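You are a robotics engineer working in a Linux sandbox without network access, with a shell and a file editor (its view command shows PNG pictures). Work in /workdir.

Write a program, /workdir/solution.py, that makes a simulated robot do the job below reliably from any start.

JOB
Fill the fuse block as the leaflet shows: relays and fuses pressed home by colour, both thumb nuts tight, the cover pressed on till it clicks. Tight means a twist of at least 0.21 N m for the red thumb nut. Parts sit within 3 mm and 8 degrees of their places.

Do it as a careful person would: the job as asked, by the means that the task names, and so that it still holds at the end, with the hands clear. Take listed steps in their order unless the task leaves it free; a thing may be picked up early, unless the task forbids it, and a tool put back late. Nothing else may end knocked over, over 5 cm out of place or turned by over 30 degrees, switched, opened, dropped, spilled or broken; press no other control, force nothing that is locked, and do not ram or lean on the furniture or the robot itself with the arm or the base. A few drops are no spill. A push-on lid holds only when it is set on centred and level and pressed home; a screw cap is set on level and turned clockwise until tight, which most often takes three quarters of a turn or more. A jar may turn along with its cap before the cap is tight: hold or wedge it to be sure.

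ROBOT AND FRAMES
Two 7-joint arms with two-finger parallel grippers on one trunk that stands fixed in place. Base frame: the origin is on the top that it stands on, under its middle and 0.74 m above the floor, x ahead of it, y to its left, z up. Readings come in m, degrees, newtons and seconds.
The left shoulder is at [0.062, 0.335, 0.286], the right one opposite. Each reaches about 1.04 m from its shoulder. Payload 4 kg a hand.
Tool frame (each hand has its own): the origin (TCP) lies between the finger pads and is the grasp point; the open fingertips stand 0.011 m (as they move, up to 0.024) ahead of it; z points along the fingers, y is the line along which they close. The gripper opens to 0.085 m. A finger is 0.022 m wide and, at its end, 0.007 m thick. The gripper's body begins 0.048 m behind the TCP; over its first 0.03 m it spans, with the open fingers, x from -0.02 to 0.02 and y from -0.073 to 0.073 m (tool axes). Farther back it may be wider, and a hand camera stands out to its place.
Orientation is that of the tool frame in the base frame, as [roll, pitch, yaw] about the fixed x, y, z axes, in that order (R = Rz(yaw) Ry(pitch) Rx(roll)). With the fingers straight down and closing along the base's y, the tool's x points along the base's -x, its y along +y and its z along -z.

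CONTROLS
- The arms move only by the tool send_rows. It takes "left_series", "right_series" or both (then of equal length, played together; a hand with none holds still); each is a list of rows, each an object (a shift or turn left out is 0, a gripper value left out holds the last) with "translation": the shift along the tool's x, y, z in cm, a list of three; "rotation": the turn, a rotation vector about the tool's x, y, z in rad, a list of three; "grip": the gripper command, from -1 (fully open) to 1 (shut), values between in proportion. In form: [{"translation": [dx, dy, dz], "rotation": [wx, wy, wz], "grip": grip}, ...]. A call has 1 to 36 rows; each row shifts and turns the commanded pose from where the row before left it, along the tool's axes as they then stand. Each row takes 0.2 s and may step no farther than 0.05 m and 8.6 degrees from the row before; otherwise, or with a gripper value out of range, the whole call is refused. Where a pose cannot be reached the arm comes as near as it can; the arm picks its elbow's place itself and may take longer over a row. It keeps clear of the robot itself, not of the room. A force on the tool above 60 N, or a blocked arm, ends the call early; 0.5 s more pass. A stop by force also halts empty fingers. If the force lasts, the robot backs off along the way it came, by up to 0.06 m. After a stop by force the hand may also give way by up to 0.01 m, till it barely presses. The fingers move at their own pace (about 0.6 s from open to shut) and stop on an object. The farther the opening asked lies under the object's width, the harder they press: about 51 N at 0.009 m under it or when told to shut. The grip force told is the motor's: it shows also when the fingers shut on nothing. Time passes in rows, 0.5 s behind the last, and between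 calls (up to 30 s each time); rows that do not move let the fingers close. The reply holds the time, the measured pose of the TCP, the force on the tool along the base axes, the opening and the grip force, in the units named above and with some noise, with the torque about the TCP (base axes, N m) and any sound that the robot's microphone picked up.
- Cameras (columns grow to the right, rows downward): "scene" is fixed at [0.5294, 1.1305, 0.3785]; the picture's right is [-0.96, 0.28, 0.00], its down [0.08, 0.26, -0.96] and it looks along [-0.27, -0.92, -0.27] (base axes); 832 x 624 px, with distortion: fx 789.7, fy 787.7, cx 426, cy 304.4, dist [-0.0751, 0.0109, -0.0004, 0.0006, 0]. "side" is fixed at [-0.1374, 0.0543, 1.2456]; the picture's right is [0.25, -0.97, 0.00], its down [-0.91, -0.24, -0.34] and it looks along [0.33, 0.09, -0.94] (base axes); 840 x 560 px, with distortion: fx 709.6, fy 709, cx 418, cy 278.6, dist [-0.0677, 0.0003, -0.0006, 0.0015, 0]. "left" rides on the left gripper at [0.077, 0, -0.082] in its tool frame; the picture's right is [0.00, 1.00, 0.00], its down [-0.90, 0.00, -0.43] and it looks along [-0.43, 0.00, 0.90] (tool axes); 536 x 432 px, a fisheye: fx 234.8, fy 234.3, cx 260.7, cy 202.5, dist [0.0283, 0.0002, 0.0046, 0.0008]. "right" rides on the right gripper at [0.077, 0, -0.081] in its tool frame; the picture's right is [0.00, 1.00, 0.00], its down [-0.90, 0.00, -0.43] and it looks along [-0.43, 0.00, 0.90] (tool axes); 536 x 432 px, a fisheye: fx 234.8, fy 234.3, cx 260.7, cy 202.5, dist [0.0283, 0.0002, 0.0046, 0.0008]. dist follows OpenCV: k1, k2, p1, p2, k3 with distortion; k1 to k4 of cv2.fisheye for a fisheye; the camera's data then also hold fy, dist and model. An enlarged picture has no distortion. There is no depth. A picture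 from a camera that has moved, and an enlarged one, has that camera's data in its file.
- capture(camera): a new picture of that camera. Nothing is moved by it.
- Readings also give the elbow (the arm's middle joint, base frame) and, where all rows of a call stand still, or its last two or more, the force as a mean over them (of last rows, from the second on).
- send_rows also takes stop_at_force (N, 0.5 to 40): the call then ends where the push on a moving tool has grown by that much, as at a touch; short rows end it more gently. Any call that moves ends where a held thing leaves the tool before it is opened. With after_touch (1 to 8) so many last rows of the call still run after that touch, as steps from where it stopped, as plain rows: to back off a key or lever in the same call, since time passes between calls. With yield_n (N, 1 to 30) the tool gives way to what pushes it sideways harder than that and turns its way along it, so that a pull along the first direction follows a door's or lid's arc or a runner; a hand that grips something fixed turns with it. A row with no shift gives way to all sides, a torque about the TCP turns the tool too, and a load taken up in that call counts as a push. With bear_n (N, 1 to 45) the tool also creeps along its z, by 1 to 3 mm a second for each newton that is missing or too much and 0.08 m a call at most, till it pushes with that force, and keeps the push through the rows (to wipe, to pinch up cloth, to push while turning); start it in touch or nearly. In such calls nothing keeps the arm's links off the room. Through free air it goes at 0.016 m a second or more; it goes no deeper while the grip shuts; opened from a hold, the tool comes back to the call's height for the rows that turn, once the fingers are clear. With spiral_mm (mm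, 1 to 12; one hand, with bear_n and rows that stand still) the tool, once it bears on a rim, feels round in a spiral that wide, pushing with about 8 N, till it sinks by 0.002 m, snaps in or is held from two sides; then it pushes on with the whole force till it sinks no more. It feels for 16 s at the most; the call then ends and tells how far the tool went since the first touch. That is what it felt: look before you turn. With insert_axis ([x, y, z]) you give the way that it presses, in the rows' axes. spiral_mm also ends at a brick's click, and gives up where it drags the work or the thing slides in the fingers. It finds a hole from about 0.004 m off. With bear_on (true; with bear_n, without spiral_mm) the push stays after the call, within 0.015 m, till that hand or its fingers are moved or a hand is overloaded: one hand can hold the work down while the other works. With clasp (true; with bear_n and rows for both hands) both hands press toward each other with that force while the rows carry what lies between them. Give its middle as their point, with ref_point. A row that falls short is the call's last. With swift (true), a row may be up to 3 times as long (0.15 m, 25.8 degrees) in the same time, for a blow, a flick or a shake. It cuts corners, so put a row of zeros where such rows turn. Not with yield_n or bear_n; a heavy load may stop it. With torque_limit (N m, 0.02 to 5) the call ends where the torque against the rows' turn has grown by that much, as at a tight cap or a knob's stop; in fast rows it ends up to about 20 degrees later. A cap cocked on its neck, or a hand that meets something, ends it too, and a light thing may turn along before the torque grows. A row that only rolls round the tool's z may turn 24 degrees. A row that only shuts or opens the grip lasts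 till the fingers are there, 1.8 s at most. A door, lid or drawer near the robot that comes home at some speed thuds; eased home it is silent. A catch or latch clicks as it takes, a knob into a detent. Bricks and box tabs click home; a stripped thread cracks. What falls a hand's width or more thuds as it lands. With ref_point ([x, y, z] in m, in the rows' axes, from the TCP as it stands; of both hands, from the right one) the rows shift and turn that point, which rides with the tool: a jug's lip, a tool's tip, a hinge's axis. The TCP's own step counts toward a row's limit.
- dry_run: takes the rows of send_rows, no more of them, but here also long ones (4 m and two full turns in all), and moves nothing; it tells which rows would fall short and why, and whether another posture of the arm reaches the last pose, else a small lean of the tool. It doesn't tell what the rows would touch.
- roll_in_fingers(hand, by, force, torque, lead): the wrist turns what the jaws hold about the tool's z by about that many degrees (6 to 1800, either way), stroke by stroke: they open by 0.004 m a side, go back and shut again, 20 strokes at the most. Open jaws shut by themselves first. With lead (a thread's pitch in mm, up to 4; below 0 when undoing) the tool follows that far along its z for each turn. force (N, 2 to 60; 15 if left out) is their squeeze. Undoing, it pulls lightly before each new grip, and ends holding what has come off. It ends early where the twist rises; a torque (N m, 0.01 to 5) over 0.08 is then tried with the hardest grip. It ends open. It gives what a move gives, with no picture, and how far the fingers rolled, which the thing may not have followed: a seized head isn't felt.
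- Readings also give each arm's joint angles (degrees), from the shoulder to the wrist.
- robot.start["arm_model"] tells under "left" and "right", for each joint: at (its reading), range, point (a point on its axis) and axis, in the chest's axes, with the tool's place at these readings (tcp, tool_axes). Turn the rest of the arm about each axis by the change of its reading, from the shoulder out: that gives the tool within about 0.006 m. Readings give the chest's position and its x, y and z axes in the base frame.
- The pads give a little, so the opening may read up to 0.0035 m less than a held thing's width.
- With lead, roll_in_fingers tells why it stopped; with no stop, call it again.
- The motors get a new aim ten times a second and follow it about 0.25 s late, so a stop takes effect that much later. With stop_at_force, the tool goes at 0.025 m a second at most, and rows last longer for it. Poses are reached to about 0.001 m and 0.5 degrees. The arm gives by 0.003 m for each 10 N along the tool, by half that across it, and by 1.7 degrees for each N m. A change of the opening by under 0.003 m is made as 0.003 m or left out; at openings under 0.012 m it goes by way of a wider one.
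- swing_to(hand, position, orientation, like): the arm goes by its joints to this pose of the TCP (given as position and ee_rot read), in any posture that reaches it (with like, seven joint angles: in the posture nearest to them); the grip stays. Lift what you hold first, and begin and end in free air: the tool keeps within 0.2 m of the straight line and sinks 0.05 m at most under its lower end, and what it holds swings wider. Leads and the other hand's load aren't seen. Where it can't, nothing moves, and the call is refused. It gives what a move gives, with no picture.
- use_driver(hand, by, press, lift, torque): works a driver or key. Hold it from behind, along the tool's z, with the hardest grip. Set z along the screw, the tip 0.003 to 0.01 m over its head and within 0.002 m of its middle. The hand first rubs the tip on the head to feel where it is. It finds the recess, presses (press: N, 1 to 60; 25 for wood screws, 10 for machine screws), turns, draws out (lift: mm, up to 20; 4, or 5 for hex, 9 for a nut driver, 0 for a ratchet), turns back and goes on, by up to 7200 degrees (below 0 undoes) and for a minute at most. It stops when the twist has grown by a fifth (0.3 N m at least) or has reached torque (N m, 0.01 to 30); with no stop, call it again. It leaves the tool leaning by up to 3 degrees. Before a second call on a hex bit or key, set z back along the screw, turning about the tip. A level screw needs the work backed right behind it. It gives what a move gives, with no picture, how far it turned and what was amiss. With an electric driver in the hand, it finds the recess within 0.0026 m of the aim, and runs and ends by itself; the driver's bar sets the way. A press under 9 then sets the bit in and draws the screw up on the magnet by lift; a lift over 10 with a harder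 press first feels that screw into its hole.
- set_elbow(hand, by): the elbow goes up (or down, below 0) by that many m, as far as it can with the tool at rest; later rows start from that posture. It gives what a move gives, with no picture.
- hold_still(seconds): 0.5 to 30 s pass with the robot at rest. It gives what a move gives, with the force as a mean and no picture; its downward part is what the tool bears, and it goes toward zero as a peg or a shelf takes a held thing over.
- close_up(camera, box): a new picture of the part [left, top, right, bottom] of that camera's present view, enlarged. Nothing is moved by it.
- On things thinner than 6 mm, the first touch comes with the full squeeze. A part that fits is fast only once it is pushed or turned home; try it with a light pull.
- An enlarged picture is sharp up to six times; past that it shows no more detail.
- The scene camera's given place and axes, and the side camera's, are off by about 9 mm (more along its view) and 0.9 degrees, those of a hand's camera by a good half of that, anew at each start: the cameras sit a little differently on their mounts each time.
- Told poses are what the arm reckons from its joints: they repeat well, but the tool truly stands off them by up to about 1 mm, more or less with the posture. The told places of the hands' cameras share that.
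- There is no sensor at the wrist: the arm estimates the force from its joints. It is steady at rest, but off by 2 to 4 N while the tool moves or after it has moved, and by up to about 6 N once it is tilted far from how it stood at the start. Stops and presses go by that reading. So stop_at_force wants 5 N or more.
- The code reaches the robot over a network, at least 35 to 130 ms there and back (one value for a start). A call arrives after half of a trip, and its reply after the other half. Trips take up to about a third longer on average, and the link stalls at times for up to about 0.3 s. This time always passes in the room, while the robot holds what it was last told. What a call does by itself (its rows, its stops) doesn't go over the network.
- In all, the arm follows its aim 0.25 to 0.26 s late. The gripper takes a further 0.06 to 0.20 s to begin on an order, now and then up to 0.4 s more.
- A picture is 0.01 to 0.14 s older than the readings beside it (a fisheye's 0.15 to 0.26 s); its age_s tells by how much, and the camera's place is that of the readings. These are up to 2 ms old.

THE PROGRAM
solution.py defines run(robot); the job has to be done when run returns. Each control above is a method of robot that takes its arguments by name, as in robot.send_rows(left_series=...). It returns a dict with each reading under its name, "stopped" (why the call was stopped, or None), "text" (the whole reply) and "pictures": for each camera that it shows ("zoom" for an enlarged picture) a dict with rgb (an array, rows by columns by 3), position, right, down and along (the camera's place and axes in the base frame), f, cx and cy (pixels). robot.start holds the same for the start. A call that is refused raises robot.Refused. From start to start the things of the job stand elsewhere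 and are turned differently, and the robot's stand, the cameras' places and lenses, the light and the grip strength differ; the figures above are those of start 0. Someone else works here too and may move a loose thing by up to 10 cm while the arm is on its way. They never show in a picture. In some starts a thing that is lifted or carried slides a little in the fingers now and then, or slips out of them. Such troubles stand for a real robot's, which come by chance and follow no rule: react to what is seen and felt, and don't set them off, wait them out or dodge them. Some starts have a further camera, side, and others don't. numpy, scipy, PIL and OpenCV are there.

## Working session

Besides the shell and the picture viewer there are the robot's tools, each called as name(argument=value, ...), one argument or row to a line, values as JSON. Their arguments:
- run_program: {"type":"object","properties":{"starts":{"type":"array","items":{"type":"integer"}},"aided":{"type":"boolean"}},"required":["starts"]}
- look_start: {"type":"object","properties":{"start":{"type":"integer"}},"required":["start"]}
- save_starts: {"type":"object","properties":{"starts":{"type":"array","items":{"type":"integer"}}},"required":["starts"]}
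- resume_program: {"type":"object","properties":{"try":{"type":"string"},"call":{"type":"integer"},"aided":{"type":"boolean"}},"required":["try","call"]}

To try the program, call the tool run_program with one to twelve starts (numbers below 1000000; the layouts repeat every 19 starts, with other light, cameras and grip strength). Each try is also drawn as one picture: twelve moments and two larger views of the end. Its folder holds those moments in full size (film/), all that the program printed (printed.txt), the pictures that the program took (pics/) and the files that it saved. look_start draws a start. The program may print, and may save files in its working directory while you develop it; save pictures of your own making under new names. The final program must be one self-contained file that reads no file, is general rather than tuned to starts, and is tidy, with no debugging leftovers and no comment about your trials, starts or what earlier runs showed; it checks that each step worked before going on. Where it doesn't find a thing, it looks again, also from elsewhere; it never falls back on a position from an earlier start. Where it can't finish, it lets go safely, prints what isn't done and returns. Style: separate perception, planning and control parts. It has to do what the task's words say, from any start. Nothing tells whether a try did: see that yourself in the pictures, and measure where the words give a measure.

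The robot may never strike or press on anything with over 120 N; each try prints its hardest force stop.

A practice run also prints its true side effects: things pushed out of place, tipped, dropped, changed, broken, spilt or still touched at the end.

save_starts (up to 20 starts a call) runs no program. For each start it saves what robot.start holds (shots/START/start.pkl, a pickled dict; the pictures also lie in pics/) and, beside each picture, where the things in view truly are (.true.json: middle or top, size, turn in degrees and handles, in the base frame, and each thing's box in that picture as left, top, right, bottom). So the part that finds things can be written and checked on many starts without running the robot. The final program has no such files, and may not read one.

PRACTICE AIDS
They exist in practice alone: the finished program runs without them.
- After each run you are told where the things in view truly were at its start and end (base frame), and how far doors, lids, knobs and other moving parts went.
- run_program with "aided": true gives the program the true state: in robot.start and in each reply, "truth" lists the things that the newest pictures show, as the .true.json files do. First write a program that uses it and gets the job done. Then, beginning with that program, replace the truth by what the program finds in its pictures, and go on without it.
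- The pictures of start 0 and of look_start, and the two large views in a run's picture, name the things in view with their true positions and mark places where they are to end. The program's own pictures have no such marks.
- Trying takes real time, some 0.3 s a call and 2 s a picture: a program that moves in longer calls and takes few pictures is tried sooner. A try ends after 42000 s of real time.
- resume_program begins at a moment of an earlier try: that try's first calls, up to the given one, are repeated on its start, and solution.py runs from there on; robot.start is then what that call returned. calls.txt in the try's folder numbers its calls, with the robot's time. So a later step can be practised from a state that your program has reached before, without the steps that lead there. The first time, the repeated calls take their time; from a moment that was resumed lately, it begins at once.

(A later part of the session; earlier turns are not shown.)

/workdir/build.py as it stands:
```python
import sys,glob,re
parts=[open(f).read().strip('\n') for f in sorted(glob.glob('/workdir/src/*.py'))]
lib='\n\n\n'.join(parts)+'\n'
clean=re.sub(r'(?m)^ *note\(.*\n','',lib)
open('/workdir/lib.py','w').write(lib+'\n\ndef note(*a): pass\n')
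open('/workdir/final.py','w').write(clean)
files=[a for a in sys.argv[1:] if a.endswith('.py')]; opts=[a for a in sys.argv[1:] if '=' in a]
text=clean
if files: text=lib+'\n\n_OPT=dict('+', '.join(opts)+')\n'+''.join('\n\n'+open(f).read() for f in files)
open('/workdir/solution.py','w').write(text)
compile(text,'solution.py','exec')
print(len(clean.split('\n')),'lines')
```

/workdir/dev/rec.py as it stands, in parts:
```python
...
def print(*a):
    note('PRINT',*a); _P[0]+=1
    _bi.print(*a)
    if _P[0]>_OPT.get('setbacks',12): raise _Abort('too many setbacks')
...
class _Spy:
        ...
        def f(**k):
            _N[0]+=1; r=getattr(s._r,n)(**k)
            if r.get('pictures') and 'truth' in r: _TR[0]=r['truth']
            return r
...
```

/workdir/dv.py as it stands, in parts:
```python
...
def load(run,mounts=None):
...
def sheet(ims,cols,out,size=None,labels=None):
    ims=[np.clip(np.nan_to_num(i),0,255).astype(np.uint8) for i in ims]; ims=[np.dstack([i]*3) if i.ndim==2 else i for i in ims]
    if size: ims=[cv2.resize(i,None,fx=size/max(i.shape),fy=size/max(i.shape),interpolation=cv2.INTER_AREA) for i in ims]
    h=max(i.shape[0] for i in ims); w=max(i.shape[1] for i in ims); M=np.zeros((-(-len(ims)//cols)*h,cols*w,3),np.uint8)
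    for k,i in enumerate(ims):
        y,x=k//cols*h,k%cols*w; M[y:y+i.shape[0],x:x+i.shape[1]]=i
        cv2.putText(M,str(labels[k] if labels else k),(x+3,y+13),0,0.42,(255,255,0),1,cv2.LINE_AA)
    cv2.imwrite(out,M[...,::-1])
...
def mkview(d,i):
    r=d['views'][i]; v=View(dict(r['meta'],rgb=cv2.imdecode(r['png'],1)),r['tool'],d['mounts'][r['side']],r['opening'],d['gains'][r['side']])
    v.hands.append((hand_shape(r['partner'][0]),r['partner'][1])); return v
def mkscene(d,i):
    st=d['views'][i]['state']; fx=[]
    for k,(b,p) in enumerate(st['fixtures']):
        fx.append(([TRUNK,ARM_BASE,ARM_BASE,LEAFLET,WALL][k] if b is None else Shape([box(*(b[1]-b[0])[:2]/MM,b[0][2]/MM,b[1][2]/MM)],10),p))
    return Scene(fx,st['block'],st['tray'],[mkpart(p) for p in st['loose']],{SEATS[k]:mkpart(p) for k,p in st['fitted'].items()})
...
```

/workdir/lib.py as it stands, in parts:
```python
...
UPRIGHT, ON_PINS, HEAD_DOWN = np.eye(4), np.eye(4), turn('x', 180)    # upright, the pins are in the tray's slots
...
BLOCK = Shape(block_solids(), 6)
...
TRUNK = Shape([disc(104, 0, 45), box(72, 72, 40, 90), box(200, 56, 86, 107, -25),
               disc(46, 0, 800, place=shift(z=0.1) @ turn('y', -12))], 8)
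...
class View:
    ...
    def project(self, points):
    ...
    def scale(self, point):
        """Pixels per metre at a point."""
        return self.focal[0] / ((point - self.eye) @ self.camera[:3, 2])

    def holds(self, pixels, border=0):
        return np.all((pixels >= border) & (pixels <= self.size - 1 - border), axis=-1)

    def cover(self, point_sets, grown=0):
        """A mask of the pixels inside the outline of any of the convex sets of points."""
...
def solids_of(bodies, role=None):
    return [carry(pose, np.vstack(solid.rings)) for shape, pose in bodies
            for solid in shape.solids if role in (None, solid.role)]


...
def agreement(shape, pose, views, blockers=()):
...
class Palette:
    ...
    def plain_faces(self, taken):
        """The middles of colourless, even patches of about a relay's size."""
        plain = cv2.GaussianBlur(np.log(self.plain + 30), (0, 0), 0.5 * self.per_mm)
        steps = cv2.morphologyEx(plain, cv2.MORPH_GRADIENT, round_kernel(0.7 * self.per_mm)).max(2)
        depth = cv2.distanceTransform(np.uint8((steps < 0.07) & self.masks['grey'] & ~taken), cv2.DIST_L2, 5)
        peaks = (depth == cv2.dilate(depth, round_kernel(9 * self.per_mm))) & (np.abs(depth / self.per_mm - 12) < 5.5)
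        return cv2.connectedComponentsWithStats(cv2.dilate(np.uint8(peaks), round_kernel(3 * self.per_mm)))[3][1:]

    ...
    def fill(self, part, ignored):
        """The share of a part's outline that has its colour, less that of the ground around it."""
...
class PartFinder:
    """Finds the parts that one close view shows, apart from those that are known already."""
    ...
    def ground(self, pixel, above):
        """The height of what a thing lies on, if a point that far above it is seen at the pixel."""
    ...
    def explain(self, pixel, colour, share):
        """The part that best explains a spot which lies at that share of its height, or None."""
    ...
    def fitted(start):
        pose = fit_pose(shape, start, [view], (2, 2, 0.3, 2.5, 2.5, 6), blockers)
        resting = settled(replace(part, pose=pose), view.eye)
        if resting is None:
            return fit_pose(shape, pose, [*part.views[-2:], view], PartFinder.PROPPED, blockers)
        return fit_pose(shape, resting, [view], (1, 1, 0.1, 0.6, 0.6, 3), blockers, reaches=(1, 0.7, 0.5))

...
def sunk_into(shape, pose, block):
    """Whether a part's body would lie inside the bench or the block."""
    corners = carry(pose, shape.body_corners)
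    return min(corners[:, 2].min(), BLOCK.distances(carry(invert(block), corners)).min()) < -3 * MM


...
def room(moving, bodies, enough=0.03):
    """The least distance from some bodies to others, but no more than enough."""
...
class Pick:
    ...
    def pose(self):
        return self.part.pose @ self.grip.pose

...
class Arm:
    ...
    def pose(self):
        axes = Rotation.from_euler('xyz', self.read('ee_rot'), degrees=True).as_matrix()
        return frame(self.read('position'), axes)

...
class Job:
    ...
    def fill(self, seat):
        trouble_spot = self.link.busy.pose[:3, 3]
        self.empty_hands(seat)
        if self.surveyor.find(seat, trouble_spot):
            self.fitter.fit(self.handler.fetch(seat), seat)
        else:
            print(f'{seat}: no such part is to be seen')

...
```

```bash
cd /workdir && cat dv.py dev/sc.py dev/rec.py lg; ls runs | tail -12; ./lg 037_start111 200 'snapshot|   press|held err|line_up|lowered|send_rows|roll_in|felt|look_at|measure_load|REFUSED|swing' | head -70
```

```text
import pickle,glob,json,numpy as np,cv2
from lib import *
np.set_printoptions(precision=2,suppress=True,linewidth=170)
def load(run,mounts=None):
    d=pickle.load(open(sorted(glob.glob(f'runs/{run}/rec.pkl'))[-1],'rb')); out=[]
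    mounts=mounts or d.get('mounts') or {}
    for r in d['views']:
        v=View(dict(r['meta'],rgb=cv2.imdecode(r['png'],1)),r['tool'],mounts.get(r['side'],NOMINAL_MOUNT),r['opening']); v.tag=r['tag']; v.side=r['side']; v.load=r.get('load'); v.t=r.get('t'); out.append(v)
        if 'partner' in r: v.hands.append((hand_shape(r['partner'][0]),r['partner'][1]))
    for side in('left','right'):
        W=[v for v in out if v.side==side and v.tag=='wide']
        g=d.get('gains',{}).get(side, white_balance(W) if W else np.ones(3))
        for v in out:
            if v.side==side: v.gains=g
    return out,d
def sheet(ims,cols,out,size=None,labels=None):
    ims=[np.clip(np.nan_to_num(i),0,255).astype(np.uint8) for i in ims]; ims=[np.dstack([i]*3) if i.ndim==2 else i for i in ims]
    if size: ims=[cv2.resize(i,None,fx=size/max(i.shape),fy=size/max(i.shape),interpolation=cv2.INTER_AREA) for i in ims]
    h=max(i.shape[0] for i in ims); w=max(i.shape[1] for i in ims); M=np.zeros((-(-len(ims)//cols)*h,cols*w,3),np.uint8)
    for k,i in enumerate(ims):
        y,x=k//cols*h,k%cols*w; M[y:y+i.shape[0],x:x+i.shape[1]]=i
        cv2.putText(M,str(labels[k] if labels else k),(x+3,y+13),0,0.42,(255,255,0),1,cv2.LINE_AA)
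    cv2.imwrite(out,M[...,::-1])
def truth(start):
    th={}
    for f in sorted(glob.glob(f'shots/{start%19}/pics/*.true.json')):
        for t in json.load(open(f))['things']: th[(t['name'],tuple(t['centre']))]=t
    return list(th.values())
def draw(v,bodies,im=None,blockers=(),col=(255,0,255),up=1):
    im=(cv2.resize(v.rgb,None,fx=up,fy=up,interpolation=cv2.INTER_CUBIC) if im is None else im).copy()
    for shape,pose in bodies:
        o=Outline(shape,pose,v,blockers)
        for u,n,r in zip((o.pixels+0.5)*up-0.5,o.normals,o.body_rim):
            t=np.array([-n[1],n[0]])*1.5
            cv2.line(im,tuple(((u-t)*16).astype(int)),tuple(((u+t)*16).astype(int)),col if r else (0,255,255),1,cv2.LINE_AA,4)
    return im
X14=np.load('/workdir/cal14.npy'); M14=NOMINAL_MOUNT@twist(X14[:6]/1000); B14=shift(X14[6]/1000,X14[7]/1000)@turn('z',X14[8])
def old7(): 
    out=[]
    for n,z,(p,R),w in pickle.load(open('runs/007_start14/views.pkl','rb')):
        v=View(z,frame(p,R),M14,w if np.isscalar(w) else 0.085); v.tag=n; out.append(v)
    return out
KINDS={k.name:k for k in LOOSE_KINDS+(COVER,)}
def mkpart(t): return Part(KINDS[t[0]],t[1],t[2],t[3])
def showrun(run,ids,out='/tmp/v.png',cols=4,size=380,overlay=True):
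    d=pickle.load(open(sorted(glob.glob(f'runs/{run}*/rec.pkl'))[-1],'rb')); ims=[]; lab=[]
    for i in ids:
        r=d['views'][i]; v=mkview(d,i)
        st=(d['views'][i+1]['state'] if overlay=='after' and i+1<len(d['views']) else r['state'])
        bodies=[mkpart(p).body for p in st['loose']+list(st['fitted'].values())]
        for side,(p,w) in st['loads'].items():
            q=mkpart(p); bodies.append((q.kind.shape,(r['tool'] if side==r['side'] else r['partner'][1])@q.pose))
        im=cv2.resize(v.rgb,None,fx=size/536,fy=size/536,interpolation=cv2.INTER_AREA)
        ims.append(draw(v,bodies,im=im,up=size/536) if overlay else im); lab.append(f"{i} {r['side'][0]} {r['tag'][-30:]}")
    sheet(ims,cols,out,labels=lab); return d
def mkview(d,i):
    r=d['views'][i]; v=View(dict(r['meta'],rgb=cv2.imdecode(r['png'],1)),r['tool'],d['mounts'][r['side']],r['opening'],d['gains'][r['side']])
    v.hands.append((hand_shape(r['partner'][0]),r['partner'][1])); return v
def mkscene(d,i):
    st=d['views'][i]['state']; fx=[]
    for k,(b,p) in enumerate(st['fixtures']):
        fx.append(([TRUNK,ARM_BASE,ARM_BASE,LEAFLET,WALL][k] if b is None else Shape([box(*(b[1]-b[0])[:2]/MM,b[0][2]/MM,b[1][2]/MM)],10),p))
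    return Scene(fx,st['block'],st['tray'],[mkpart(p) for p in st['loose']],{SEATS[k]:mkpart(p) for k,p in st['fitted'].items()})
def pads(opening,th=6.5,dg=0.0):
    gap=opening/2/MM+dg; tip=tip_reach(opening)/MM; out=[]
    arc=[(7+4*np.sin(a),tip-4+4*np.cos(a)) for a in np.radians([90,60,30,0])]
    outline=[(11,tip-37.5)]+arc+[(-x,z) for x,z in arc[::-1]]+[(-11,tip-37.5)]
    for side in (turn('z',0),turn('z',180)):
        out.append(Solid(outline,-gap-th,-gap,place=side@turn('x',90)))
    return Shape(out,1.0)
"""offline scene from a recorded run"""
from dev.emul import *
def world_at(run,i):
    d=pickle.load(open(sorted(glob.glob(f'runs/{run}*/rec.pkl'))[-1],'rb'))
    class R: Refused=RuntimeError; start=d['start']
    link=Link(R); L=Arm(link,'left'); Rr=Arm(link,'right'); L.partner,Rr.partner=Rr,L
    sc=mkscene(d,i); sc.bench=Overhead.__new__(Overhead); sc.bench.bench=sc.bench.seen=d['bench']
    r=d['views'][i]
    for a in (L,Rr):
        a.mount,a.block=d['mounts'][a.side],d['blocks'][a.side]
        if a.side==r['side']: put(a,r['joints'],r['opening'])
        else: put(a,stance(a,r['partner'][1]).joints,r['partner'][0])
        if a.side in r['state']['loads']: a.load,a.load_width=mkpart(r['state']['loads'][a.side][0]),r['state']['loads'][a.side][1]
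    return L,Rr,sc,d
import pickle as _pk, time as _tm, traceback as _tb, sys as _sys, builtins as _bi, glob as _gl
_REC=[]; _LOG=open('log.txt','w'); _J=[None]; _N=[0]; _SN={}; _P=[0]; _TR=[None]; _T0=_tm.time()
np.set_printoptions(precision=3,suppress=True,linewidth=200)
class _Abort(Exception): pass
def note(*a):
    if a==('TRACE',''): return
    t=_J[0].link.reading['t'] if _J[0] else 0
    _LOG.write(f'#{_N[0]} t{t:.0f} v{len(_REC)} '+' '.join(str(x.round(1) if isinstance(x,np.ndarray) and np.abs(x).max()>0.0 and a[0] in('measure_load',) else x) for x in a).replace('\n',' | ')+'\n'); _LOG.flush()
def print(*a):
    note('PRINT',*a); _P[0]+=1
    _bi.print(*a)
    if _P[0]>_OPT.get('setbacks',12): raise _Abort('too many setbacks')
def _stack(): return [f.name for f in _tb.extract_stack()][-12:-2]
def _pt(p): return (p.kind.name,p.colour,p.pose.copy(),p.quality)
def _state():
    sc=_J[0].scene
    return dict(block=sc.block,tray=sc.tray,fixtures=[(None,p) if s in(TRUNK,ARM_BASE,LEAFLET,WALL) else ((s.low,s.high),p) for s,p in sc.fixtures],loose=[_pt(p) for p in sc.loose],fitted={SEATS.index(s):_pt(p) for s,p in sc.fitted.items()},
      loads={a.side:(_pt(a.load),a.load_width) for a in _J[0].arms if a.load})
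_KEEP=('overview','calibrate','locate','search','approach','take_up','hand_over','take_over','inspect','set_down','line_up','look_at','check_tray','find_cover')
class _Spy:
    def __init__(s,r,start): s._r=r; s.start=start; s.Refused=r.Refused
    def __getattr__(s,n):
        def f(**k):
            _N[0]+=1; r=getattr(s._r,n)(**k)
            if r.get('pictures') and 'truth' in r: _TR[0]=r['truth']
            return r
        return f
_view_of=Arm.view_of
def _rec_view_of(self,pic):
    v=_view_of(self,pic)
    if pic is not self.link.robot.start['pictures'][self.side]:
        meta={k:x for k,x in pic.items() if k!='rgb'}; st=_stack()
        _REC.append(dict(tag='wide' if 'overview' in st else '/'.join(n for n in st if n in _KEEP),meta=meta,png=cv2.imencode('.jpg',pic['rgb'],[cv2.IMWRITE_JPEG_QUALITY,98,cv2.IMWRITE_JPEG_SAMPLING_FACTOR,cv2.IMWRITE_JPEG_SAMPLING_FACTOR_444])[1],tool=self.pose,opening=self.opening,side=self.side,joints=self.joints,t=self.link.reading['t'],
            partner=(self.partner.opening,self.partner.pose),state=_state(),truth=_TR[0]))
    return v
Arm.view_of=_rec_view_of
def _err(part,axes=np.eye(3)):
    T=_TR[0]
    if not T or part.kind in(NUT,COVER): return ''
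    T=T['things'] if isinstance(T,dict) else T
    c=carry(part.pose,np.mean(part.kind.shape.bounds,0)); T=[t for t in T if 'centre' in t]
    if not T: return ''
    t=min(T,key=lambda t:np.linalg.norm(c-t['centre']))
    return 'err %s tilt %s/%.0f'%(((c-t['centre'])@axes/MM).round(1),t.get('tilt'),np.degrees(np.arccos(np.clip(part.pose[2,2],-1,1))))
_act=Link.act
def _rec_act(self,control,**k):
    try: r=_act(self,control,**k)
    except Refusal as e: note('    REFUSED',k.get('hand'),np.round(k.get('position',0),3),np.round(k.get('like',0)),str(e)[:300]); raise
    extra=[l for l in r['text'].split('\n') if l.strip() and not re.match(r'(t:|left_|right_|chest|(left|right) joints allow|stops so far|hardest press)',l)]
    if extra or 'bear_n' in k:
        side=k.get('hand') or ('left' if 'left_series' in k else 'right')
        note('   ',control,side,*[f'{a}={b}' for a,b in k.items() if a in('bear_n','spiral_mm','stop_at_force')],'F',r[side+'_force'],'w',r[side+'_opening'],*extra)
    if r['t']>_OPT.get('tmax',3500): _OPT['tmax']=1e9; raise _Abort('too long')
    return r
Link.act=_rec_act
def _wrap(cls,name,show):
    f=getattr(cls,name)
    def _w(self,*a,**k):
        t0=_tm.process_time(); r=f(self,*a,**k); s=show(r,self,*a)
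        if s: note(name,s,'cpu %.1f'%(_tm.process_time()-t0) if _tm.process_time()-t0>2 else '')
        return r
    setattr(cls,name,_w)
_wrap(Planner,'pick_for',lambda p,_,seat:p and f'== {seat}: {p.arm.side} {p.purpose} at {p.part.middle} q{p.part.quality:.2f} up {p.part.pose[2,2]:.2f} lean {np.degrees(np.arccos(min(1,-p.pose[2,2]))):.0f} gripcost {p.grip.cost:.1f}')
_wrap(Planner,'resting_place',lambda p,*a:f'{p.part.middle}')
_wrap(Surveyor,'calibrate',lambda ok,s:f'{ok} '+' '.join(str(a.block[:2,3]/MM)+' %.2f'%heading_of(a.block) for a in s.arms if ok))
_wrap(Surveyor,'begin',lambda _,s:f'wall {s.scene.fixtures[4][1][0,3]:.3f} {len(s.scene.loose)} {[(k.name,c) for k,c in s.scene.lacking()]}')
_ml=measure_load
def measure_load(arm,*a):
    r=_ml(arm,*a); e=_err(arm.load_in_place,arm.pose[:3,:3])
    if e: note('      held',e)
    return r
_fill=Job.fill
def _rec_fill(self,seat):
    i=SEATS.index(seat)
    if i>_OPT.get('until',99): raise _Abort('until')
    _SN[_N[0]]=dict(seat=i,state=_state(),aims={a.side:a.aim for a in self.arms},busy=self.link.busy.side)
    note('snapshot seat',i,'real %.0f'%(_tm.time()-_T0))
    return _fill(self,seat)
Job.fill=_rec_fill
def _restore(J,d,call):
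    K={k.name:k for k in LOOSE_KINDS+(COVER,)}; mk=lambda t:Part(K[t[0]],t[1],t[2],t[3]); sn=d['snaps'].get(call) or dict(state=d['_st'],aims={a.side:a.pose for a in J.arms},busy='left',seat=0); st=sn['state']; sc=J.scene
    sc.fixtures=[([TRUNK,ARM_BASE,ARM_BASE,LEAFLET,WALL][k] if b is None else Shape([box(*(b[1]-b[0])[:2]/MM,b[0][2]/MM,b[1][2]/MM)],10),p) for k,(b,p) in enumerate(st['fixtures'])]
    sc.block,sc.tray,sc.loose,sc.fitted=st['block'],st['tray'],[mk(p) for p in st['loose']],{SEATS[k]:mk(p) for k,p in st['fitted'].items()}
    sc.bench=Overhead.__new__(Overhead); sc.bench.bench=sc.bench.seen=d['bench']
    if not any(s is WALL for s,_ in sc.fixtures): sc.fixtures.insert(4,(WALL,spot_wall(sc.bench)))
    for a in J.arms:
        a.mount,a.block,a.gains,a.aim=d['mounts'][a.side],d['blocks'][a.side],d['gains'][a.side],sn['aims'][a.side]
        if a.side in st['loads']: a.load,a.load_width=mk(st['loads'][a.side][0]),st['loads'][a.side][1]
        if a.side==sn['busy']: J.link.busy=a
    if 'recal' in _OPT:
        for a in J.arms: a.mount,a.block=_pk.load(open('/tmp/newcal.pkl','rb'))['015_start21',a.side]
    J.surveyor.begin=lambda:None
    f=J.fill; J.fill=lambda seat:f(seat) if SEATS.index(seat)>=sn['seat'] else None
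    _N[0]=call
def run(robot):
    start=robot.start; d=None
    if 'resume' in _OPT:
        d=_pk.load(open(_gl.glob('/workdir/runs/%s*/rec.pkl'%_OPT['resume'][0])[0],'rb'))
        if len(_OPT['resume'])>2: d['_st']=d['views'][_OPT['resume'][2]]['state']
        del d['views']
        start={**d['start'],**{k:v for k,v in start.items() if k!='pictures'},'arm_model':d['start']['arm_model']}
    J=_J[0]=Job(_Spy(robot,start))
    if d: _restore(J,d,_OPT['resume'][1])
    try: (globals().get('_test') or Job.do)(J)
    except _Abort as e: note('ABORT',e); _bi.print('ABORT',e)
    except Exception: note('CRASH',_tb.format_exc()); _bi.print(_tb.format_exc()[-900:])
    finally:
        note('END real %.0f cpu %.0f'%(_tm.time()-_T0,_tm.process_time()))
        _pk.dump(dict(views=_REC,mounts={a.side:a.mount for a in J.arms},blocks={a.side:a.block for a in J.arms},gains={a.side:a.gains for a in J.arms},end=_state(),snaps=_SN,
            bench=J.scene.bench.bench if J.scene.bench else None,start={k:v for k,v in start.items() if k!='truth'}),open('rec.pkl','wb'))
#!/bin/bash
# condensed log: ./lg 015 [width] [grep -v pattern]
cat runs/$1*/log.txt | grep -v -E "${3:-snapshot}" | cut -c1-${2:-200}
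034_start100
035_start100
036_start100
037_start102
037_start106
037_start107
037_start109
037_start111
037_start112
037_start113
037_start118
037_start119
#43 t95 v14 calibrate True [358.703 239.872] -90.05 [358.353 240.101] -90.05 cpu 2.2
#179 t310 v58 begin wall 0.657 19 [('relay', 'grey')] cpu 65.2
#179 t310 v58 pick_for == teal main fuse (125 A): right fit at [ 0.349 -0.175  0.029] q0.92 up 1.00 lean 0 gripcost 0.3 
#188 t323 v60 shut right w 16.8 for 16.6
#198 t338 v62 pick_for == red thumb nut (inner stud): left fit at [ 0.289 -0.239  0.009] q0.93 up 1.00 lean 0 gripcost 0.7 
#209 t365 v64 PRINT red thumb nut (inner stud): the red thumb nut is no longer where it was
#212 t368 v65 pick_for == red thumb nut (inner stud): left fit at [ 0.184 -0.168  0.009] q0.88 up 1.00 lean 0 gripcost 0.7 
#221 t378 v67 shut left w 27.6 for 27.8
#270 t613 v80 pick_for == red thumb nut (outer stud): left fit at [ 0.196 -0.268  0.009] q0.81 up 1.00 lean 0 gripcost 0.7 
#281 t633 v82 shut left w 27.9 for 27.8
#297 t827 v84 pick_for == black relay (MAIN): left fit at [ 0.396 -0.09   0.03 ] q0.94 up 1.00 lean 0 gripcost 0.2 
#306 t840 v86 shut left w 27.9 for 28.0
#320 t860 v88 pick_for == grey relay (FUEL): left fit at [ 0.394 -0.042  0.03 ] q0.86 up 1.00 lean 0 gripcost 0.2 
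#329 t874 v90 shut left w 27.9 for 28.0
#344 t896 v92 pick_for == green relay (FAN): left fit at [ 0.397 -0.138  0.03 ] q0.90 up 1.00 lean 0 gripcost 0.2 
#353 t909 v94 shut left w 27.9 for 28.0
#370 t941 v96 pick_for == black relay (START): left fit at [ 0.399 -0.186  0.03 ] q0.93 up 1.00 lean 0 gripcost 0.2 
#379 t955 v98 shut left w 27.9 for 28.0
#537 t1200 v147 PRINT grey relay (SPARK): no such part is to be seen
#616 t1327 v172 PRINT grey relay (SPARK): no such part is to be seen
#616 t1327 v172 pick_for == orange maxi fuse (40 A): right fit at [ 0.337 -0.075  0.029] q0.89 up 1.00 lean 10 gripcost 3.6 
#626 t1347 v174 shut right w 8.8 for 8.9
#643 t1381 v176 pick_for == blue maxi fuse (60 A): right pass at [0.205 0.177 0.004] q0.79 up -0.00 lean 0 gripcost 0.4 cpu 2.7
#652 t1395 v178 shut right w 29.3 for 29.3
#666 t1418 v182 shut left w 8.8 for 8.9
#682 t1443 v184 pick_for == green maxi fuse (30 A): right fit at [ 0.338 -0.117  0.029] q0.96 up 1.00 lean 0 gripcost 0.2 
#691 t1458 v186 shut right w 8.8 for 8.9
#694 t1466 v186 PRINT green maxi fuse (30 A): the right arm was stopped: stopped (right hand): the held thing left the tool; the commanded pose is now the measured one
#700 t1472 v188 pick_for == green maxi fuse (30 A): left pass at [0.379 0.076 0.011] q0.88 up -1.00 lean 0 gripcost 0.3 
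#710 t1491 v190 shut left w 8.1 for 8.0
#725 t1517 v194 shut right w 8.8 for 8.9
#744 t1561 v196 pick_for == red maxi fuse (50 A): right fit at [ 0.335 -0.033  0.029] q0.86 up 1.00 lean 0 gripcost 0.2 
#753 t1574 v198 shut right w 8.8 for 8.9
#766 t1594 v200 pick_for == red blade fuse (10 A): right drag at [0.285 0.081 0.003] q0.89 up 0.00 lean 0 gripcost 0.0 cpu 14.9
#778 t1636 v202 pick_for == red blade fuse (10 A): right move at [0.26  0.066 0.003] q0.94 up -0.00 lean 0 gripcost 1.1 
#787 t1653 v204 shut right w 19.2 for 19.2
#788 t1655 v204 resting_place [ 0.21  -0.08   0.003] 
#794 t1670 v205 pick_for == red blade fuse (10 A): left pass at [ 0.21  -0.08   0.003] q0.97 up 0.00 lean 0 gripcost 4.2 
#806 t1698 v207 shut left w 18.5 for 18.2
#820 t1720 v211 shut right w 5.2 for 5.1
#841 t1756 v213 pick_for == blue blade fuse (15 A): left pass at [ 0.142 -0.015  0.003] q0.92 up 0.00 lean 0 gripcost 9.2 
#853 t1783 v215 shut left w 18.5 for 18.2
#867 t1809 v219 shut right w 5.2 for 5.1
#889 t1846 v221 pick_for == beige blade fuse (5 A): left pass at [ 0.151 -0.116  0.003] q0.86 up 0.00 lean 0 gripcost 4.2 
#901 t1872 v223 shut left w 18.5 for 18.2
#914 t1894 v227 shut right w 5.2 for 5.1
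#934 t1927 v229 pick_for == yellow blade fuse (20 A): right pass at [0.169 0.085 0.003] q0.86 up -0.00 lean 0 gripcost 4.2 
#943 t1941 v231 shut right w 18.5 for 18.2
#959 t1971 v235 shut left w 5.2 for 5.1
#979 t2000 v237 pick_for == blue blade fuse (15 A): right pass at [0.1   0.085 0.003] q0.82 up -0.00 lean 0 gripcost 4.2 cpu 2.2
#989 t2020 v239 shut right w 18.5 for 18.2
#1002 t2043 v243 shut left w 5.2 for 5.1
#1024 t2074 v245 pick_for == green blade fuse (30 A): right fit at [ 0.28  -0.048  0.024] q0.81 up 1.00 lean 0 gripcost 0.3 
#1033 t2092 v247 shut right w 5.2 for 5.1
#1054 t2128 v249 PRINT Not done: grey relay (SPARK), black cover (top)
#1054 t2128 v249 END real 2464 cpu 263
```

```bash
cd /workdir && cat src/30_view.py src/32_fit.py src/34_overview.py
```

```text
# ======================================================================================
# Perception: pictures
# ======================================================================================

NOMINAL_MOUNT = shift(0.077, 0, -0.0813) @ turn('z', 90) @ turn('x', -25.5)


class View:
    """A hand camera's picture, plain or enlarged, with the place it was taken from."""

    def __init__(self, picture, tool, mount, opening, gains=(1, 1, 1)):
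        self.rgb, self.gains = picture['rgb'], gains
        self.focal = np.array([picture['f'], picture.get('fy', picture['f'])])
        self.centre = np.array([picture['cx'], picture['cy']])
        self.fisheye = picture['dist'] if picture.get('model') == 'fisheye' else None
        self.size = np.array(self.rgb.shape[1::-1])
        self.tool, self.camera = tool, tool @ mount
        self.hands = [(hand_shape(opening), tool)]
        self.edge_maps = {}

    @property
    def eye(self):
        return self.camera[:3, 3]

    @property
    def colours(self):
        """The picture without the camera's colour cast."""
        return self.rgb * np.float32(self.gains)

    def project(self, points):
        local = (np.asarray(points) - self.eye) @ self.camera[:3, :3]
        if self.fisheye is None:
            return local[..., :2] / np.maximum(local[..., 2:], 1e-6) * self.focal + self.centre
        radius = np.maximum(np.linalg.norm(local[..., :2], axis=-1, keepdims=True), 1e-9)
        angle = np.arctan2(radius, local[..., 2:])
        bent = angle * np.polyval([*self.fisheye[::-1], 1], angle ** 2)
        return local[..., :2] / radius * bent * self.focal + self.centre

    def on_level(self, pixels, height):
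        """Where the rays through these pixels of an enlarged picture meet a level plane."""
        flat = (np.asarray(pixels) - self.centre) / self.focal
        rays = np.concatenate([flat, np.ones_like(flat[..., :1])], -1) @ self.camera[:3, :3].T
        return self.eye + rays * (height - self.eye[2]) / rays[..., 2:]

    def scale(self, point):
        """Pixels per metre at a point."""
        return self.focal[0] / ((point - self.eye) @ self.camera[:3, 2])

    def holds(self, pixels, border=0):
        return np.all((pixels >= border) & (pixels <= self.size - 1 - border), axis=-1)

    def cover(self, point_sets, grown=0):
        """A mask of the pixels inside the outline of any of the convex sets of points."""
        mask = np.zeros(self.rgb.shape[:2], np.uint8)
        for points in point_sets:
            ahead = points[(points - self.eye) @ self.camera[:3, 2] > 0.02]
            if len(ahead) > 2:
                cv2.fillConvexPoly(mask, cv2.convexHull(np.int32(self.project(ahead).round())), 1)
        if grown:
            mask = (cv2.dilate if grown > 0 else cv2.erode)(mask, round_kernel(abs(grown)))
        return mask > 0

    def edge_map(self, blur=0):
        """The colour gradients' tensor (xx, xy, yy), relative to the brightness around."""
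        if blur not in self.edge_maps:
            if blur:
                self.edge_maps[blur] = cv2.GaussianBlur(self.edge_map(), (0, 0), blur)
            else:
                image = cv2.GaussianBlur(self.rgb.astype(np.float32), (0, 0), 0.8)
                level = cv2.blur(image.mean(2), (15, 15))[..., None] + 25
                x, y = (cv2.Sobel(image, -1, *order) / (8 * level) for order in ((1, 0), (0, 1)))
                self.edge_maps[0] = np.dstack([(x * x).sum(2), (x * y).sum(2), (y * y).sum(2)])
        return self.edge_maps[blur]


def round_kernel(radius):
    return cv2.getStructuringElement(cv2.MORPH_ELLIPSE, (2 * max(1, round(radius)) + 1,) * 2)


def solids_of(bodies, role=None):
    return [carry(pose, np.vstack(solid.rings)) for shape, pose in bodies
            for solid in shape.solids if role in (None, solid.role)]


def pick_pixels(image, pixels):
    """The image's values at these (column, row) positions."""
    pixels = np.asarray(pixels, np.float32)
    flat = pixels.reshape(-1, 2)
    rows = -(-len(flat) // 1024)
    grid = np.resize(flat, (rows, min(len(flat), 1024), 2))
    values = cv2.remap(image, grid, None, cv2.INTER_LINEAR, borderMode=cv2.BORDER_REPLICATE)
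    return values.reshape(-1, *image.shape[2:])[:len(flat)].reshape(pixels.shape[:-1] + image.shape[2:])
# ======================================================================================
# Perception: fitting a shape to the edges in pictures
# ======================================================================================

def hidden(points, eye, bodies, grown=0.0):
    """Which of the points the bodies, pairs of shape and pose, keep from the eye."""
    result = np.zeros(len(points), bool)
    if not len(points):
        return result
    centre = points.mean(0)
    spread, way = np.linalg.norm(points - centre, axis=1).max(), unit(eye - centre)
    for shape, pose in bodies:
        if np.linalg.norm(np.cross(carry(pose, shape.middle) - centre, way)) < spread + shape.radius:
            back = invert(pose)
            enter, leave = shape.crossings(carry(back, points), carry(back, eye), grown)
            result |= ((enter < leave) & (leave > 0) & (leave < 1)).any(0)
    return result


class Outline:
    """The points of a placed shape's edges that a view should show."""

    def __init__(self, shape, pose, view, blockers=()):
        eye = carry(invert(pose), view.eye)
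        sight = unit(eye - shape.cores)
        first, second = (shape.firsts * sight).sum(1) > 0, (shape.seconds * sight).sum(1) > 0
        keep = np.flatnonzero((first != second) | (first & shape.creased))
        rim, owners = (first != second)[keep], shape.owners[keep]
        bisectors = unit(shape.firsts[keep] + shape.seconds[keep])
        across = np.cross(shape.tangents[keep], sight[keep])
        lengths = shape.lengths[keep] * np.linalg.norm(across, axis=1)
        across = unit(across) * np.where((across * bisectors).sum(1) < 0, -1, 1)[:, None]
        points = shape.cores[keep] + shape.roundings[keep, None] * np.where(rim[:, None], across, bisectors)
        enter, leave = shape.crossings(points, eye)
        others = (enter < leave) & (owners != np.arange(len(enter))[:, None])
        on_body = shape.is_body[owners] & (owners >= 0)
        rim &= ~(others & (shape.is_body[:, None] == on_body)).any(0)
        points, across = carry(pose, points), across @ pose[:3, :3].T
        pixels = view.project(points)
        unhidden = ~(others & (leave > 0)).any(0)
        seen = unhidden & view.holds(pixels, 3)
        seen[seen] = ~hidden(points[seen] + 0.5 * MM * unit(view.eye - points[seen]), view.eye, blockers)
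        self.in_sight = lengths[seen & on_body].sum() / max(lengths[unhidden & on_body].sum(), 1e-9)
        self.view, self.points, self.across, self.pixels = view, points[seen], across[seen], pixels[seen]
        self.body_rim = (rim & on_body)[seen]
        self.weights = (lengths * np.where(rim, 1.0, 0.5))[seen] / MM
        step = view.project(self.points + self.across * 0.1 * MM) - self.pixels
        self.normals, self.scales = unit(step), np.linalg.norm(step, axis=1) / (0.1 * MM)

    def strength(self, offsets, blur=0.0):
        """How clearly (0 to 1) an edge runs the right way, at pixel offsets from the points."""
        xx, xy, yy = np.moveaxis(pick_pixels(self.view.edge_map(blur), self.pixels[:, None] + offsets), -1, 0)
        x, y = self.normals.T[..., None]
        contrast = np.sqrt(np.maximum((xx - yy) * (x * x - y * y) + 4 * xy * x * y, 0))
        return contrast / (contrast + 0.04)

    def match(self, reach):
        """How far outside each point the picture's edge lies, and how clear that edge is."""
        span = max(reach * np.median(self.scales), 1.5)
        steps = np.arange(-np.ceil(1.5 * span) - 1, np.ceil(1.5 * span) + 2)
        profile = self.strength(self.normals[:, None] * steps[:, None])
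        before, here, after = profile[:, :-2], profile[:, 1:-1], profile[:, 2:]
        peaks = here * (here >= before) * (here >= after)
        best = np.argmax(peaks * np.exp(-0.5 * (steps[1:-1] / span) ** 2), axis=1)
        before, here, after, peaks = (a[np.arange(len(best)), best] for a in (before, here, after, peaks))
        fraction = np.clip(0.5 * (after - before) / np.maximum(2 * here - before - after, 1e-6), -0.5, 0.5)
        return (steps[1:-1][best] + fraction) / self.scales, peaks

    def support(self):
        """For each point, 0 to 1: the picture has a clear edge right there."""
        offsets, clarity = self.match(0.6 * MM)
        tolerance = np.where(self.body_rim, 0.3, 0.45) * MM + 0.6 / self.scales
        return np.clip(clarity / 0.6, 0, 1) * np.exp(-0.5 * (offsets / tolerance) ** 2)


def fit_pose(shape, pose, views, spread, blockers=(), axes=np.eye(3), reaches=(3, 2, 1.2, 0.7, 0.5)):
    """Move a shape onto the edges that the views show.

    spread: how far it may be off, in mm along and in degrees about the given axes.
    """
    pivot = frame(carry(pose, shape.middle), axes)
    prior = 1 / np.r_[np.array(spread[:3]) * MM, np.radians(spread[3:])] ** 2
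    motion, now = np.zeros(6), pose
    for reach in np.array(reaches) * MM:
        slopes, offsets, weights = [np.zeros((0, 6))], [[]], [[]]
        for view in views:
            outline = Outline(shape, now, view, [*blockers, *view.hands])
            if len(outline.points):
                offset, clarity = outline.match(reach)
                lever = np.cross(outline.points - carry(now, shape.middle), outline.across)
                slopes.append(np.c_[outline.across @ axes, lever @ axes])
                offsets.append(offset)
                weights.append(outline.weights * clarity ** 2 / (0.4 * MM + 1.5 / outline.scales) ** 2)
        slopes, offsets, weights = map(np.concatenate, (slopes, offsets, weights))
        step = np.zeros(6)
        for _ in range(5):
            trust = weights / (1 + ((slopes @ step - offsets) / (0.4 * reach)) ** 2)
            step = np.linalg.solve(slopes.T * trust @ slopes + np.diag(prior),
                                   slopes.T @ (trust * offsets) - prior * motion)
        motion = motion + step
        now = pivot @ twist(motion) @ invert(pivot) @ pose
    return now


@dataclass
class Agreement:
    """How well a placed shape agrees with some views."""
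    quality: float    # the share of its visible edges that the pictures show, its outline counting double
    gain: float       # mm of edges that are there, less those that are not
    in_sight: float   # the share of its body's edges that the best view can see


def agreement(shape, pose, views, blockers=()):
    shown = expected = gain = in_sight = 0.0
    for view in views:
        outline = Outline(shape, pose, view, [*blockers, *view.hands])
        if len(outline.points):
            support = outline.support()
            shown += outline.weights @ support
            expected += outline.weights.sum()
            gain += outline.weights @ (support - np.where(outline.body_rim, 0.35, 0.45))
            in_sight = max(in_sight, outline.in_sight)
    return Agreement(shown / max(expected, 1.0), gain, in_sight)


def best_of(shape, poses, views, blockers=()):
    """The pose that agrees best with some views, and its quality. The first one has a small lead."""
    matches = [agreement(shape, pose, views, blockers) for pose in poses]
    best = np.argmax([match.gain + 0.04 * abs(match.gain) * (match is matches[0]) for match in matches])
    return poses[best], matches[best].quality


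def slide_onto_edges(shape, pose, view, reach, blockers=()):
    """The best level shift of a shape within some reach, and what it gains."""
    outline = Outline(shape, pose, view, blockers)
    if len(outline.points) < 5:
        return pose, -np.inf
    middle = carry(pose, shape.middle)
    grid = np.linspace(-reach, reach, 13)
    shifts = np.array([(x, y, 0) for x in grid for y in grid])
    blur = max(1, round(0.4 * (grid[1] - grid[0]) * view.scale(middle)))
    gains = outline.weights @ (outline.strength(view.project(middle + shifts) - view.project(middle), blur) - 0.3)
    return frame(shifts[gains.argmax()]) @ pose, gains.max()
# ======================================================================================
# Perception: the large things, from an overview of the bench
# ======================================================================================

def greenness(rgb):
    return (rgb[..., 1] - rgb[..., 0]) / (rgb[..., 1] + rgb[..., 0] + 20.0)


def white_balance(views):
    """The gains that make the large white things in a camera's wide views a pale cream."""
    pixels = np.vstack([view.rgb[:view.size[1] // 2].reshape(-1, 3) for view in views])
    pixels = pixels[pixels.max(1) < 252]
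    white = np.median(pixels[pixels.min(1) >= np.percentile(pixels.min(1), 95)], 0)
    gains = np.array([1.0, 0.985, 0.94]) / white
    return gains / gains.mean()


class Overhead:
    """Wide views laid flat onto one level, as a map: rows along x, columns along y."""
    STEP = 2.5 * MM
    CORNER = np.array([-0.15, -1.1])

    def __init__(self, views, height, known=()):
        grid = np.stack(np.mgrid[:400, :880], -1) * self.STEP + self.CORNER
        points = np.dstack([grid, np.full(grid.shape[:2], height)])
        self.rgb, best = np.zeros((*grid.shape[:2], 3), np.float32), np.full(grid.shape[:2], 0.6)
        for view in views:
            pixels, steepness = view.project(points), unit(view.eye - points)[..., 2]
            across, down = np.moveaxis((pixels - view.centre) / view.focal, -1, 0)
            past_fingers = (down < 0.13) | ((np.abs(across) < 0.27) & (down < 0.45))
            clear = view.holds(pixels) & past_fingers & (np.hypot(across, down) < 1.0) & (steepness > 0.6)
            colours = pick_pixels(view.colours, pixels)
            bench = clear & (greenness(colours) > 0.04)
            take = clear & (steepness > best)
            if bench.sum() > 1000:
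                self.rgb[take], best[take] = colours[take] * 110 / np.median(colours[bench]), steepness[take]
        self.seen = best > 0.6
        self.hue, self.saturation, self.value = np.moveaxis(cv2.cvtColor(self.rgb, cv2.COLOR_RGB2HSV), -1, 0)
        self.green = greenness(self.rgb) > 0.04
        spots = cv2.findNonZero(cv2.erode(np.uint8(self.green & (self.value > 70)), np.ones((9, 9))))
        self.bench = cv2.fillConvexPoly(np.zeros(best.shape, np.uint8), cv2.convexHull(spots), 1) > 0
        self.dark = np.clip((125 - self.value) / 50, 0, 1) * (self.bench & ~self.green)
        self.white = np.clip((self.rgb.min(2) - 120) / 20, 0, 1) * (self.bench & ~self.green)
        self.open = self.bench & (self.clearances(known) > 25 * MM)

    def place(self, cells):
        return np.asarray(cells) * self.STEP + self.CORNER

    def cells(self, points):
        return (np.asarray(points)[..., :2] - self.CORNER) / self.STEP

    def near(self, point, reach=0.05):
        """Whether some of the bench lies within reach of a point."""
        low, high = np.maximum(self.cells([point - reach, point + reach]), 0).astype(int)
        return self.bench[low[0]:high[0], low[1]:high[1]].any()

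    def clearances(self, bodies, bench_edge=False):
        """For each cell, how far it is from the nearest body as seen from above, or else from the bench's edge."""
        covered = np.uint8(~self.bench & bench_edge)
        for shape, pose in bodies:
            outline = cv2.convexHull(np.int32(self.cells(carry(pose, shape.corners))[:, ::-1]))
            cv2.fillConvexPoly(covered, outline, 1)
        return cv2.distanceTransform(1 - covered, cv2.DIST_L2, 3) * self.STEP

    def matches(self, image, layers, count=3, headings=range(0, 360, 3)):
        """The level poses on the open bench at which a pattern fits the image best, with their scores.

        The pattern is painted in layers; each is a weight for the image's mean over it and
        a list of rectangles (width, depth, x, y in mm).
        """
        reach = max(np.hypot(w / 2 + abs(x), d / 2 + abs(y)) for _, layer in layers for w, d, x, y in layer)
        half = int(reach * MM / self.STEP)
        offsets = np.stack(np.mgrid[-half:half + 1, -half:half + 1], -1) * self.STEP / MM
        best, turned = np.zeros(image.shape), np.zeros(image.shape)
        for heading in headings:
            local, painted = offsets @ turn('z', heading)[:2, :2], np.full(offsets.shape[:2], -1)
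            for number, (_, layer) in enumerate(layers):
                for width, depth, x, y in layer:
                    painted[(np.abs(local[..., 0] - x) <= width / 2) & (np.abs(local[..., 1] - y) <= depth / 2)] = number
            pattern = sum(weight * (painted == number) / np.sum(painted == number)
                          for number, (weight, _) in enumerate(layers))
            score = cv2.filter2D(np.float32(image), -1, np.float32(pattern)) * self.open
            turned[score > best], best = heading, np.maximum(best, score)
        found = []
        for _ in range(count):
            row, column = np.unravel_index(best.argmax(), best.shape)
            found.append((shift(*self.place((row, column))) @ turn('z', turned[row, column]), best[row, column]))
            cv2.circle(best, (int(column), int(row)), 16, 0, -1)
        return found


def spot_block(views):
    """Roughly where the block may be, the likeliest pose first."""
    overhead = Overhead(views, 40 * MM)
    sockets = [(*SOCKETS[seat.kind][0], *seat.pose[:2, 3] / MM) for seat in SEATS if seat.kind in SOCKETS]
    return overhead.matches(overhead.dark, [(-0.4, [(295, 180, 0, -45)]), (1, [(262, 148, 0, -45)]), (-0.3, sockets)])


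def spot_tray(views, known):
    overhead = Overhead(views, TRAY_TOP, known)
    pockets = [(22, 22, x, 58) for x in range(-96, 97, 48)]
    return overhead.matches(overhead.white, [(-0.8, [(280, 192, 0, 0)]), (1, [(255, 167, 0, 0)]), (-0.2, pockets)])


def spot_cover(views, known):
    """Candidates for the smoked cover: a dark handle on a dull patch of bench."""
    overhead = Overhead(views, 70 * MM, known)
    dull = np.clip(1 - greenness(overhead.rgb) / np.median(greenness(overhead.rgb)[overhead.green]), 0, 1)
    shade = (np.log(110 / np.clip(overhead.value, 30, 110)) + 0.5 * dull) * (overhead.seen & overhead.open)
    layers = [(0.5, [(250, 135, 0, 0)]), (-1, [(100, 45, 0, 0)]), (1, [(70, 13, 0, 0)])]
    return overhead.matches(shade, layers, 5, range(0, 180, 3))


def spot_leaflet(views, known):
    overhead = Overhead(views, 0.0, known)
    layers = [(-1, [(470, 35, 0, -2.5)]), (1, [(430, 15, 0, 7.5)])]
    return overhead.matches(overhead.white, layers, 3, range(-150, -30, 2))


def spot_wall(overhead):
    """The wall is taken to rise where the bench is last seen."""
    far_edge = [np.flatnonzero(column).max() for column in overhead.bench.T if column.any()]
    return shift(overhead.place((np.percentile(far_edge, 75), 0))[0])


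def spot_clutter(views, known):
    """Bodies for the large, brightly coloured things that have no part in the job."""
    overhead = Overhead(views, 60 * MM, known)
    coloured = np.uint8((overhead.saturation > 0.6) & (overhead.value > 70) & ~overhead.green)
    bodies = []
    for outline in cv2.findContours(coloured, cv2.RETR_EXTERNAL, cv2.CHAIN_APPROX_SIMPLE)[0]:
        centre, size, angle = cv2.minAreaRect(np.ascontiguousarray(outline[:, 0, ::-1]))
        width, depth = np.array(size) * overhead.STEP / MM
        if cv2.contourArea(outline) * overhead.STEP ** 2 > (36 * MM) ** 2 and min(width, depth) > 50:
            shape = Shape([box(width + 10, depth + 10, 0, min(max(width, depth), 140))], 10)
            bodies.append((shape, shift(*overhead.place(centre)) @ turn('z', angle)))
    return bodies
```

```bash
cd /workdir && python build.py && cat > /tmp/a.py <<'E'
from dv import *
import sys
run=sys.argv[1]; p=np.array([float(x) for x in sys.argv[2:5]]); last=int(sys.argv[5])
d=pickle.load(open(glob.glob(f'runs/{run}/rec.pkl')[0],'rb'))
ims=[];lab=[]
for i,r in enumerate(d['views'][:last]):
    if r['tag']=='wide': continue
    v=mkview(d,i); u=v.project(p)
    if v.holds(u,15) and ('search' in r['tag'] or 'locate' in r['tag']):
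        h=int(0.06*v.scale(p)); im=cv2.copyMakeBorder(v.rgb,h,h,h,h,cv2.BORDER_CONSTANT); x,y=u.astype(int)
        ims.append(cv2.resize(im[y:y+2*h,x:x+2*h],(300,300))); lab.append(f"{i} {r['side'][0]} {r['tag'][-12:]}")
print(lab)
sheet(ims[:12],4,'/tmp/v.png',labels=lab)
E
./py /tmp/a.py 037_start111 0.219 0.104 0.014 172
```

```text
2642 lines
['15 l cover/locate', '22 r search', '23 l search', '29 r search', '35 r search', '64 l _tray/locate', '70 l search', '73 l search', '100 l _tray/locate', '101 l search', '102 l search', '104 l search', '105 l search', '113 r search', '161 l search', '164 l search', '170 r search', '171 l search']
```

View /tmp/v.png

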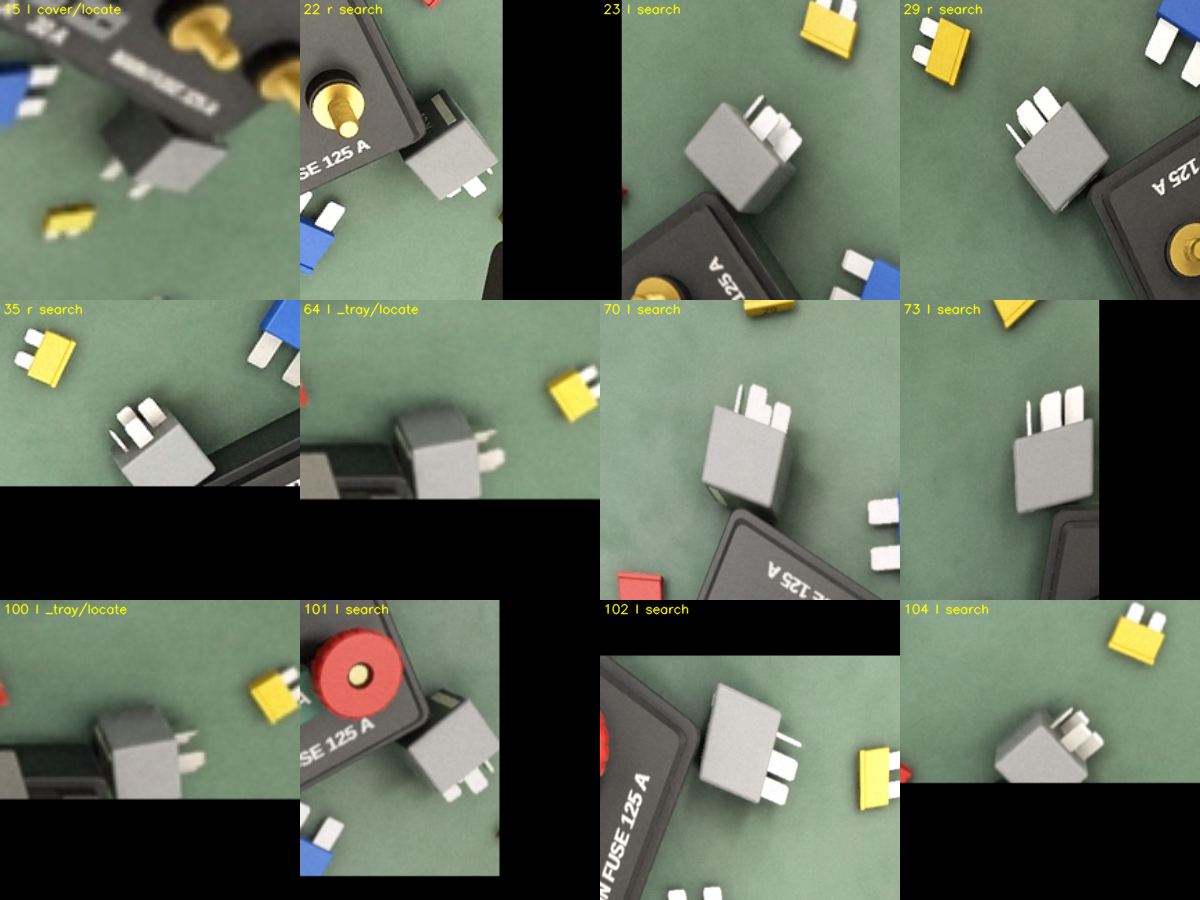

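```bash
cd /workdir && cat > /tmp/b.py <<'E'
from dv import *
import sys, lib
run=sys.argv[1]; p=np.array([float(x) for x in sys.argv[2:5]]); ids=[int(x) for x in sys.argv[5:]]
d=pickle.load(open(glob.glob(f'runs/{run}/rec.pkl')[0],'rb'))
oj=PartFinder.judge
def judge(self,guess,spread,trust=1.0):
    s,part=oj(self,guess,spread,trust)
    shape=part.kind.shape; m=agreement(shape,part.pose,[self.view],self.blockers)
    print('     judge',part.kind.name,part.middle*1000,'up %.2f'%part.pose[2,2],'q %.2f gain %.0f sight %.2f fill %.2f'%(m.quality,m.gain,m.in_sight,self.palette.fill(part,self.taken)),'room %.1f'%(room([part.body],self.blockers[2:])*1000),'blk %.1f'%(room([part.body],self.blockers[:1])*1000),'sunk',sunk_into(shape,part.pose,self.scene.block),'score %.0f'%s)
    return s,part
PartFinder.judge=judge
for i in ids:
    v=mkview(d,i); sc=mkscene(d,i); f=PartFinder(v,sc,[*sc.loose,*sc.fitted.values()])
    u=v.project(p+[0,0,0.014]); print('view',i,'pixel',u,'taken',f.taken[int(u[1]),int(u[0])],'per_mm %.1f'%f.palette.per_mm, 'grey mask',f.palette.masks['grey'][int(u[1]),int(u[0])], f.palette.image[int(u[1]),int(u[0])], 'bench',f.palette.bench_value)
    faces=f.palette.plain_faces(f.taken|v.cover(solids_of([(TRUNK,UPRIGHT),(BLOCK,sc.block)])))
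    print('  faces',[q.round() for q in faces])
    for q in faces:
        if np.linalg.norm(q-u)<25*f.palette.per_mm:
            print('  ground',f.ground(q,0.028)); r=f.explain(q,'grey',1.0); print('  ->',r and (str(r),r.middle,r.quality))
E
./py /tmp/b.py 037_start111 0.219 0.104 0.014 23 29 70 102
```

```text
view 23 pixel [ 86.35 253.29] taken True per_mm 1.9 grey mask True [165.81 167.11 164.17] bench 152.69447
  faces []
view 29 pixel [268.53 252.79] taken True per_mm 1.8 grey mask True [168.13 170.   169.51] bench 127.68676
  faces [array([180., 412.]), array([151., 433.]), array([ 41., 457.]), array([116., 456.]), array([ 72., 485.]), array([ 46., 504.]), array([  8., 533.]), array([256., 533.])]
view 70 pixel [184.87 117.58] taken True per_mm 1.9 grey mask True [198.83 200.29 202.05] bench 158.1636
  faces [array([  2., 113.]), array([240., 187.])]
view 102 pixel [271.94  86.08] taken True per_mm 1.9 grey mask True [206.91 207.31 209.29] bench 171.53796
  faces [array([222., 130.])]
```

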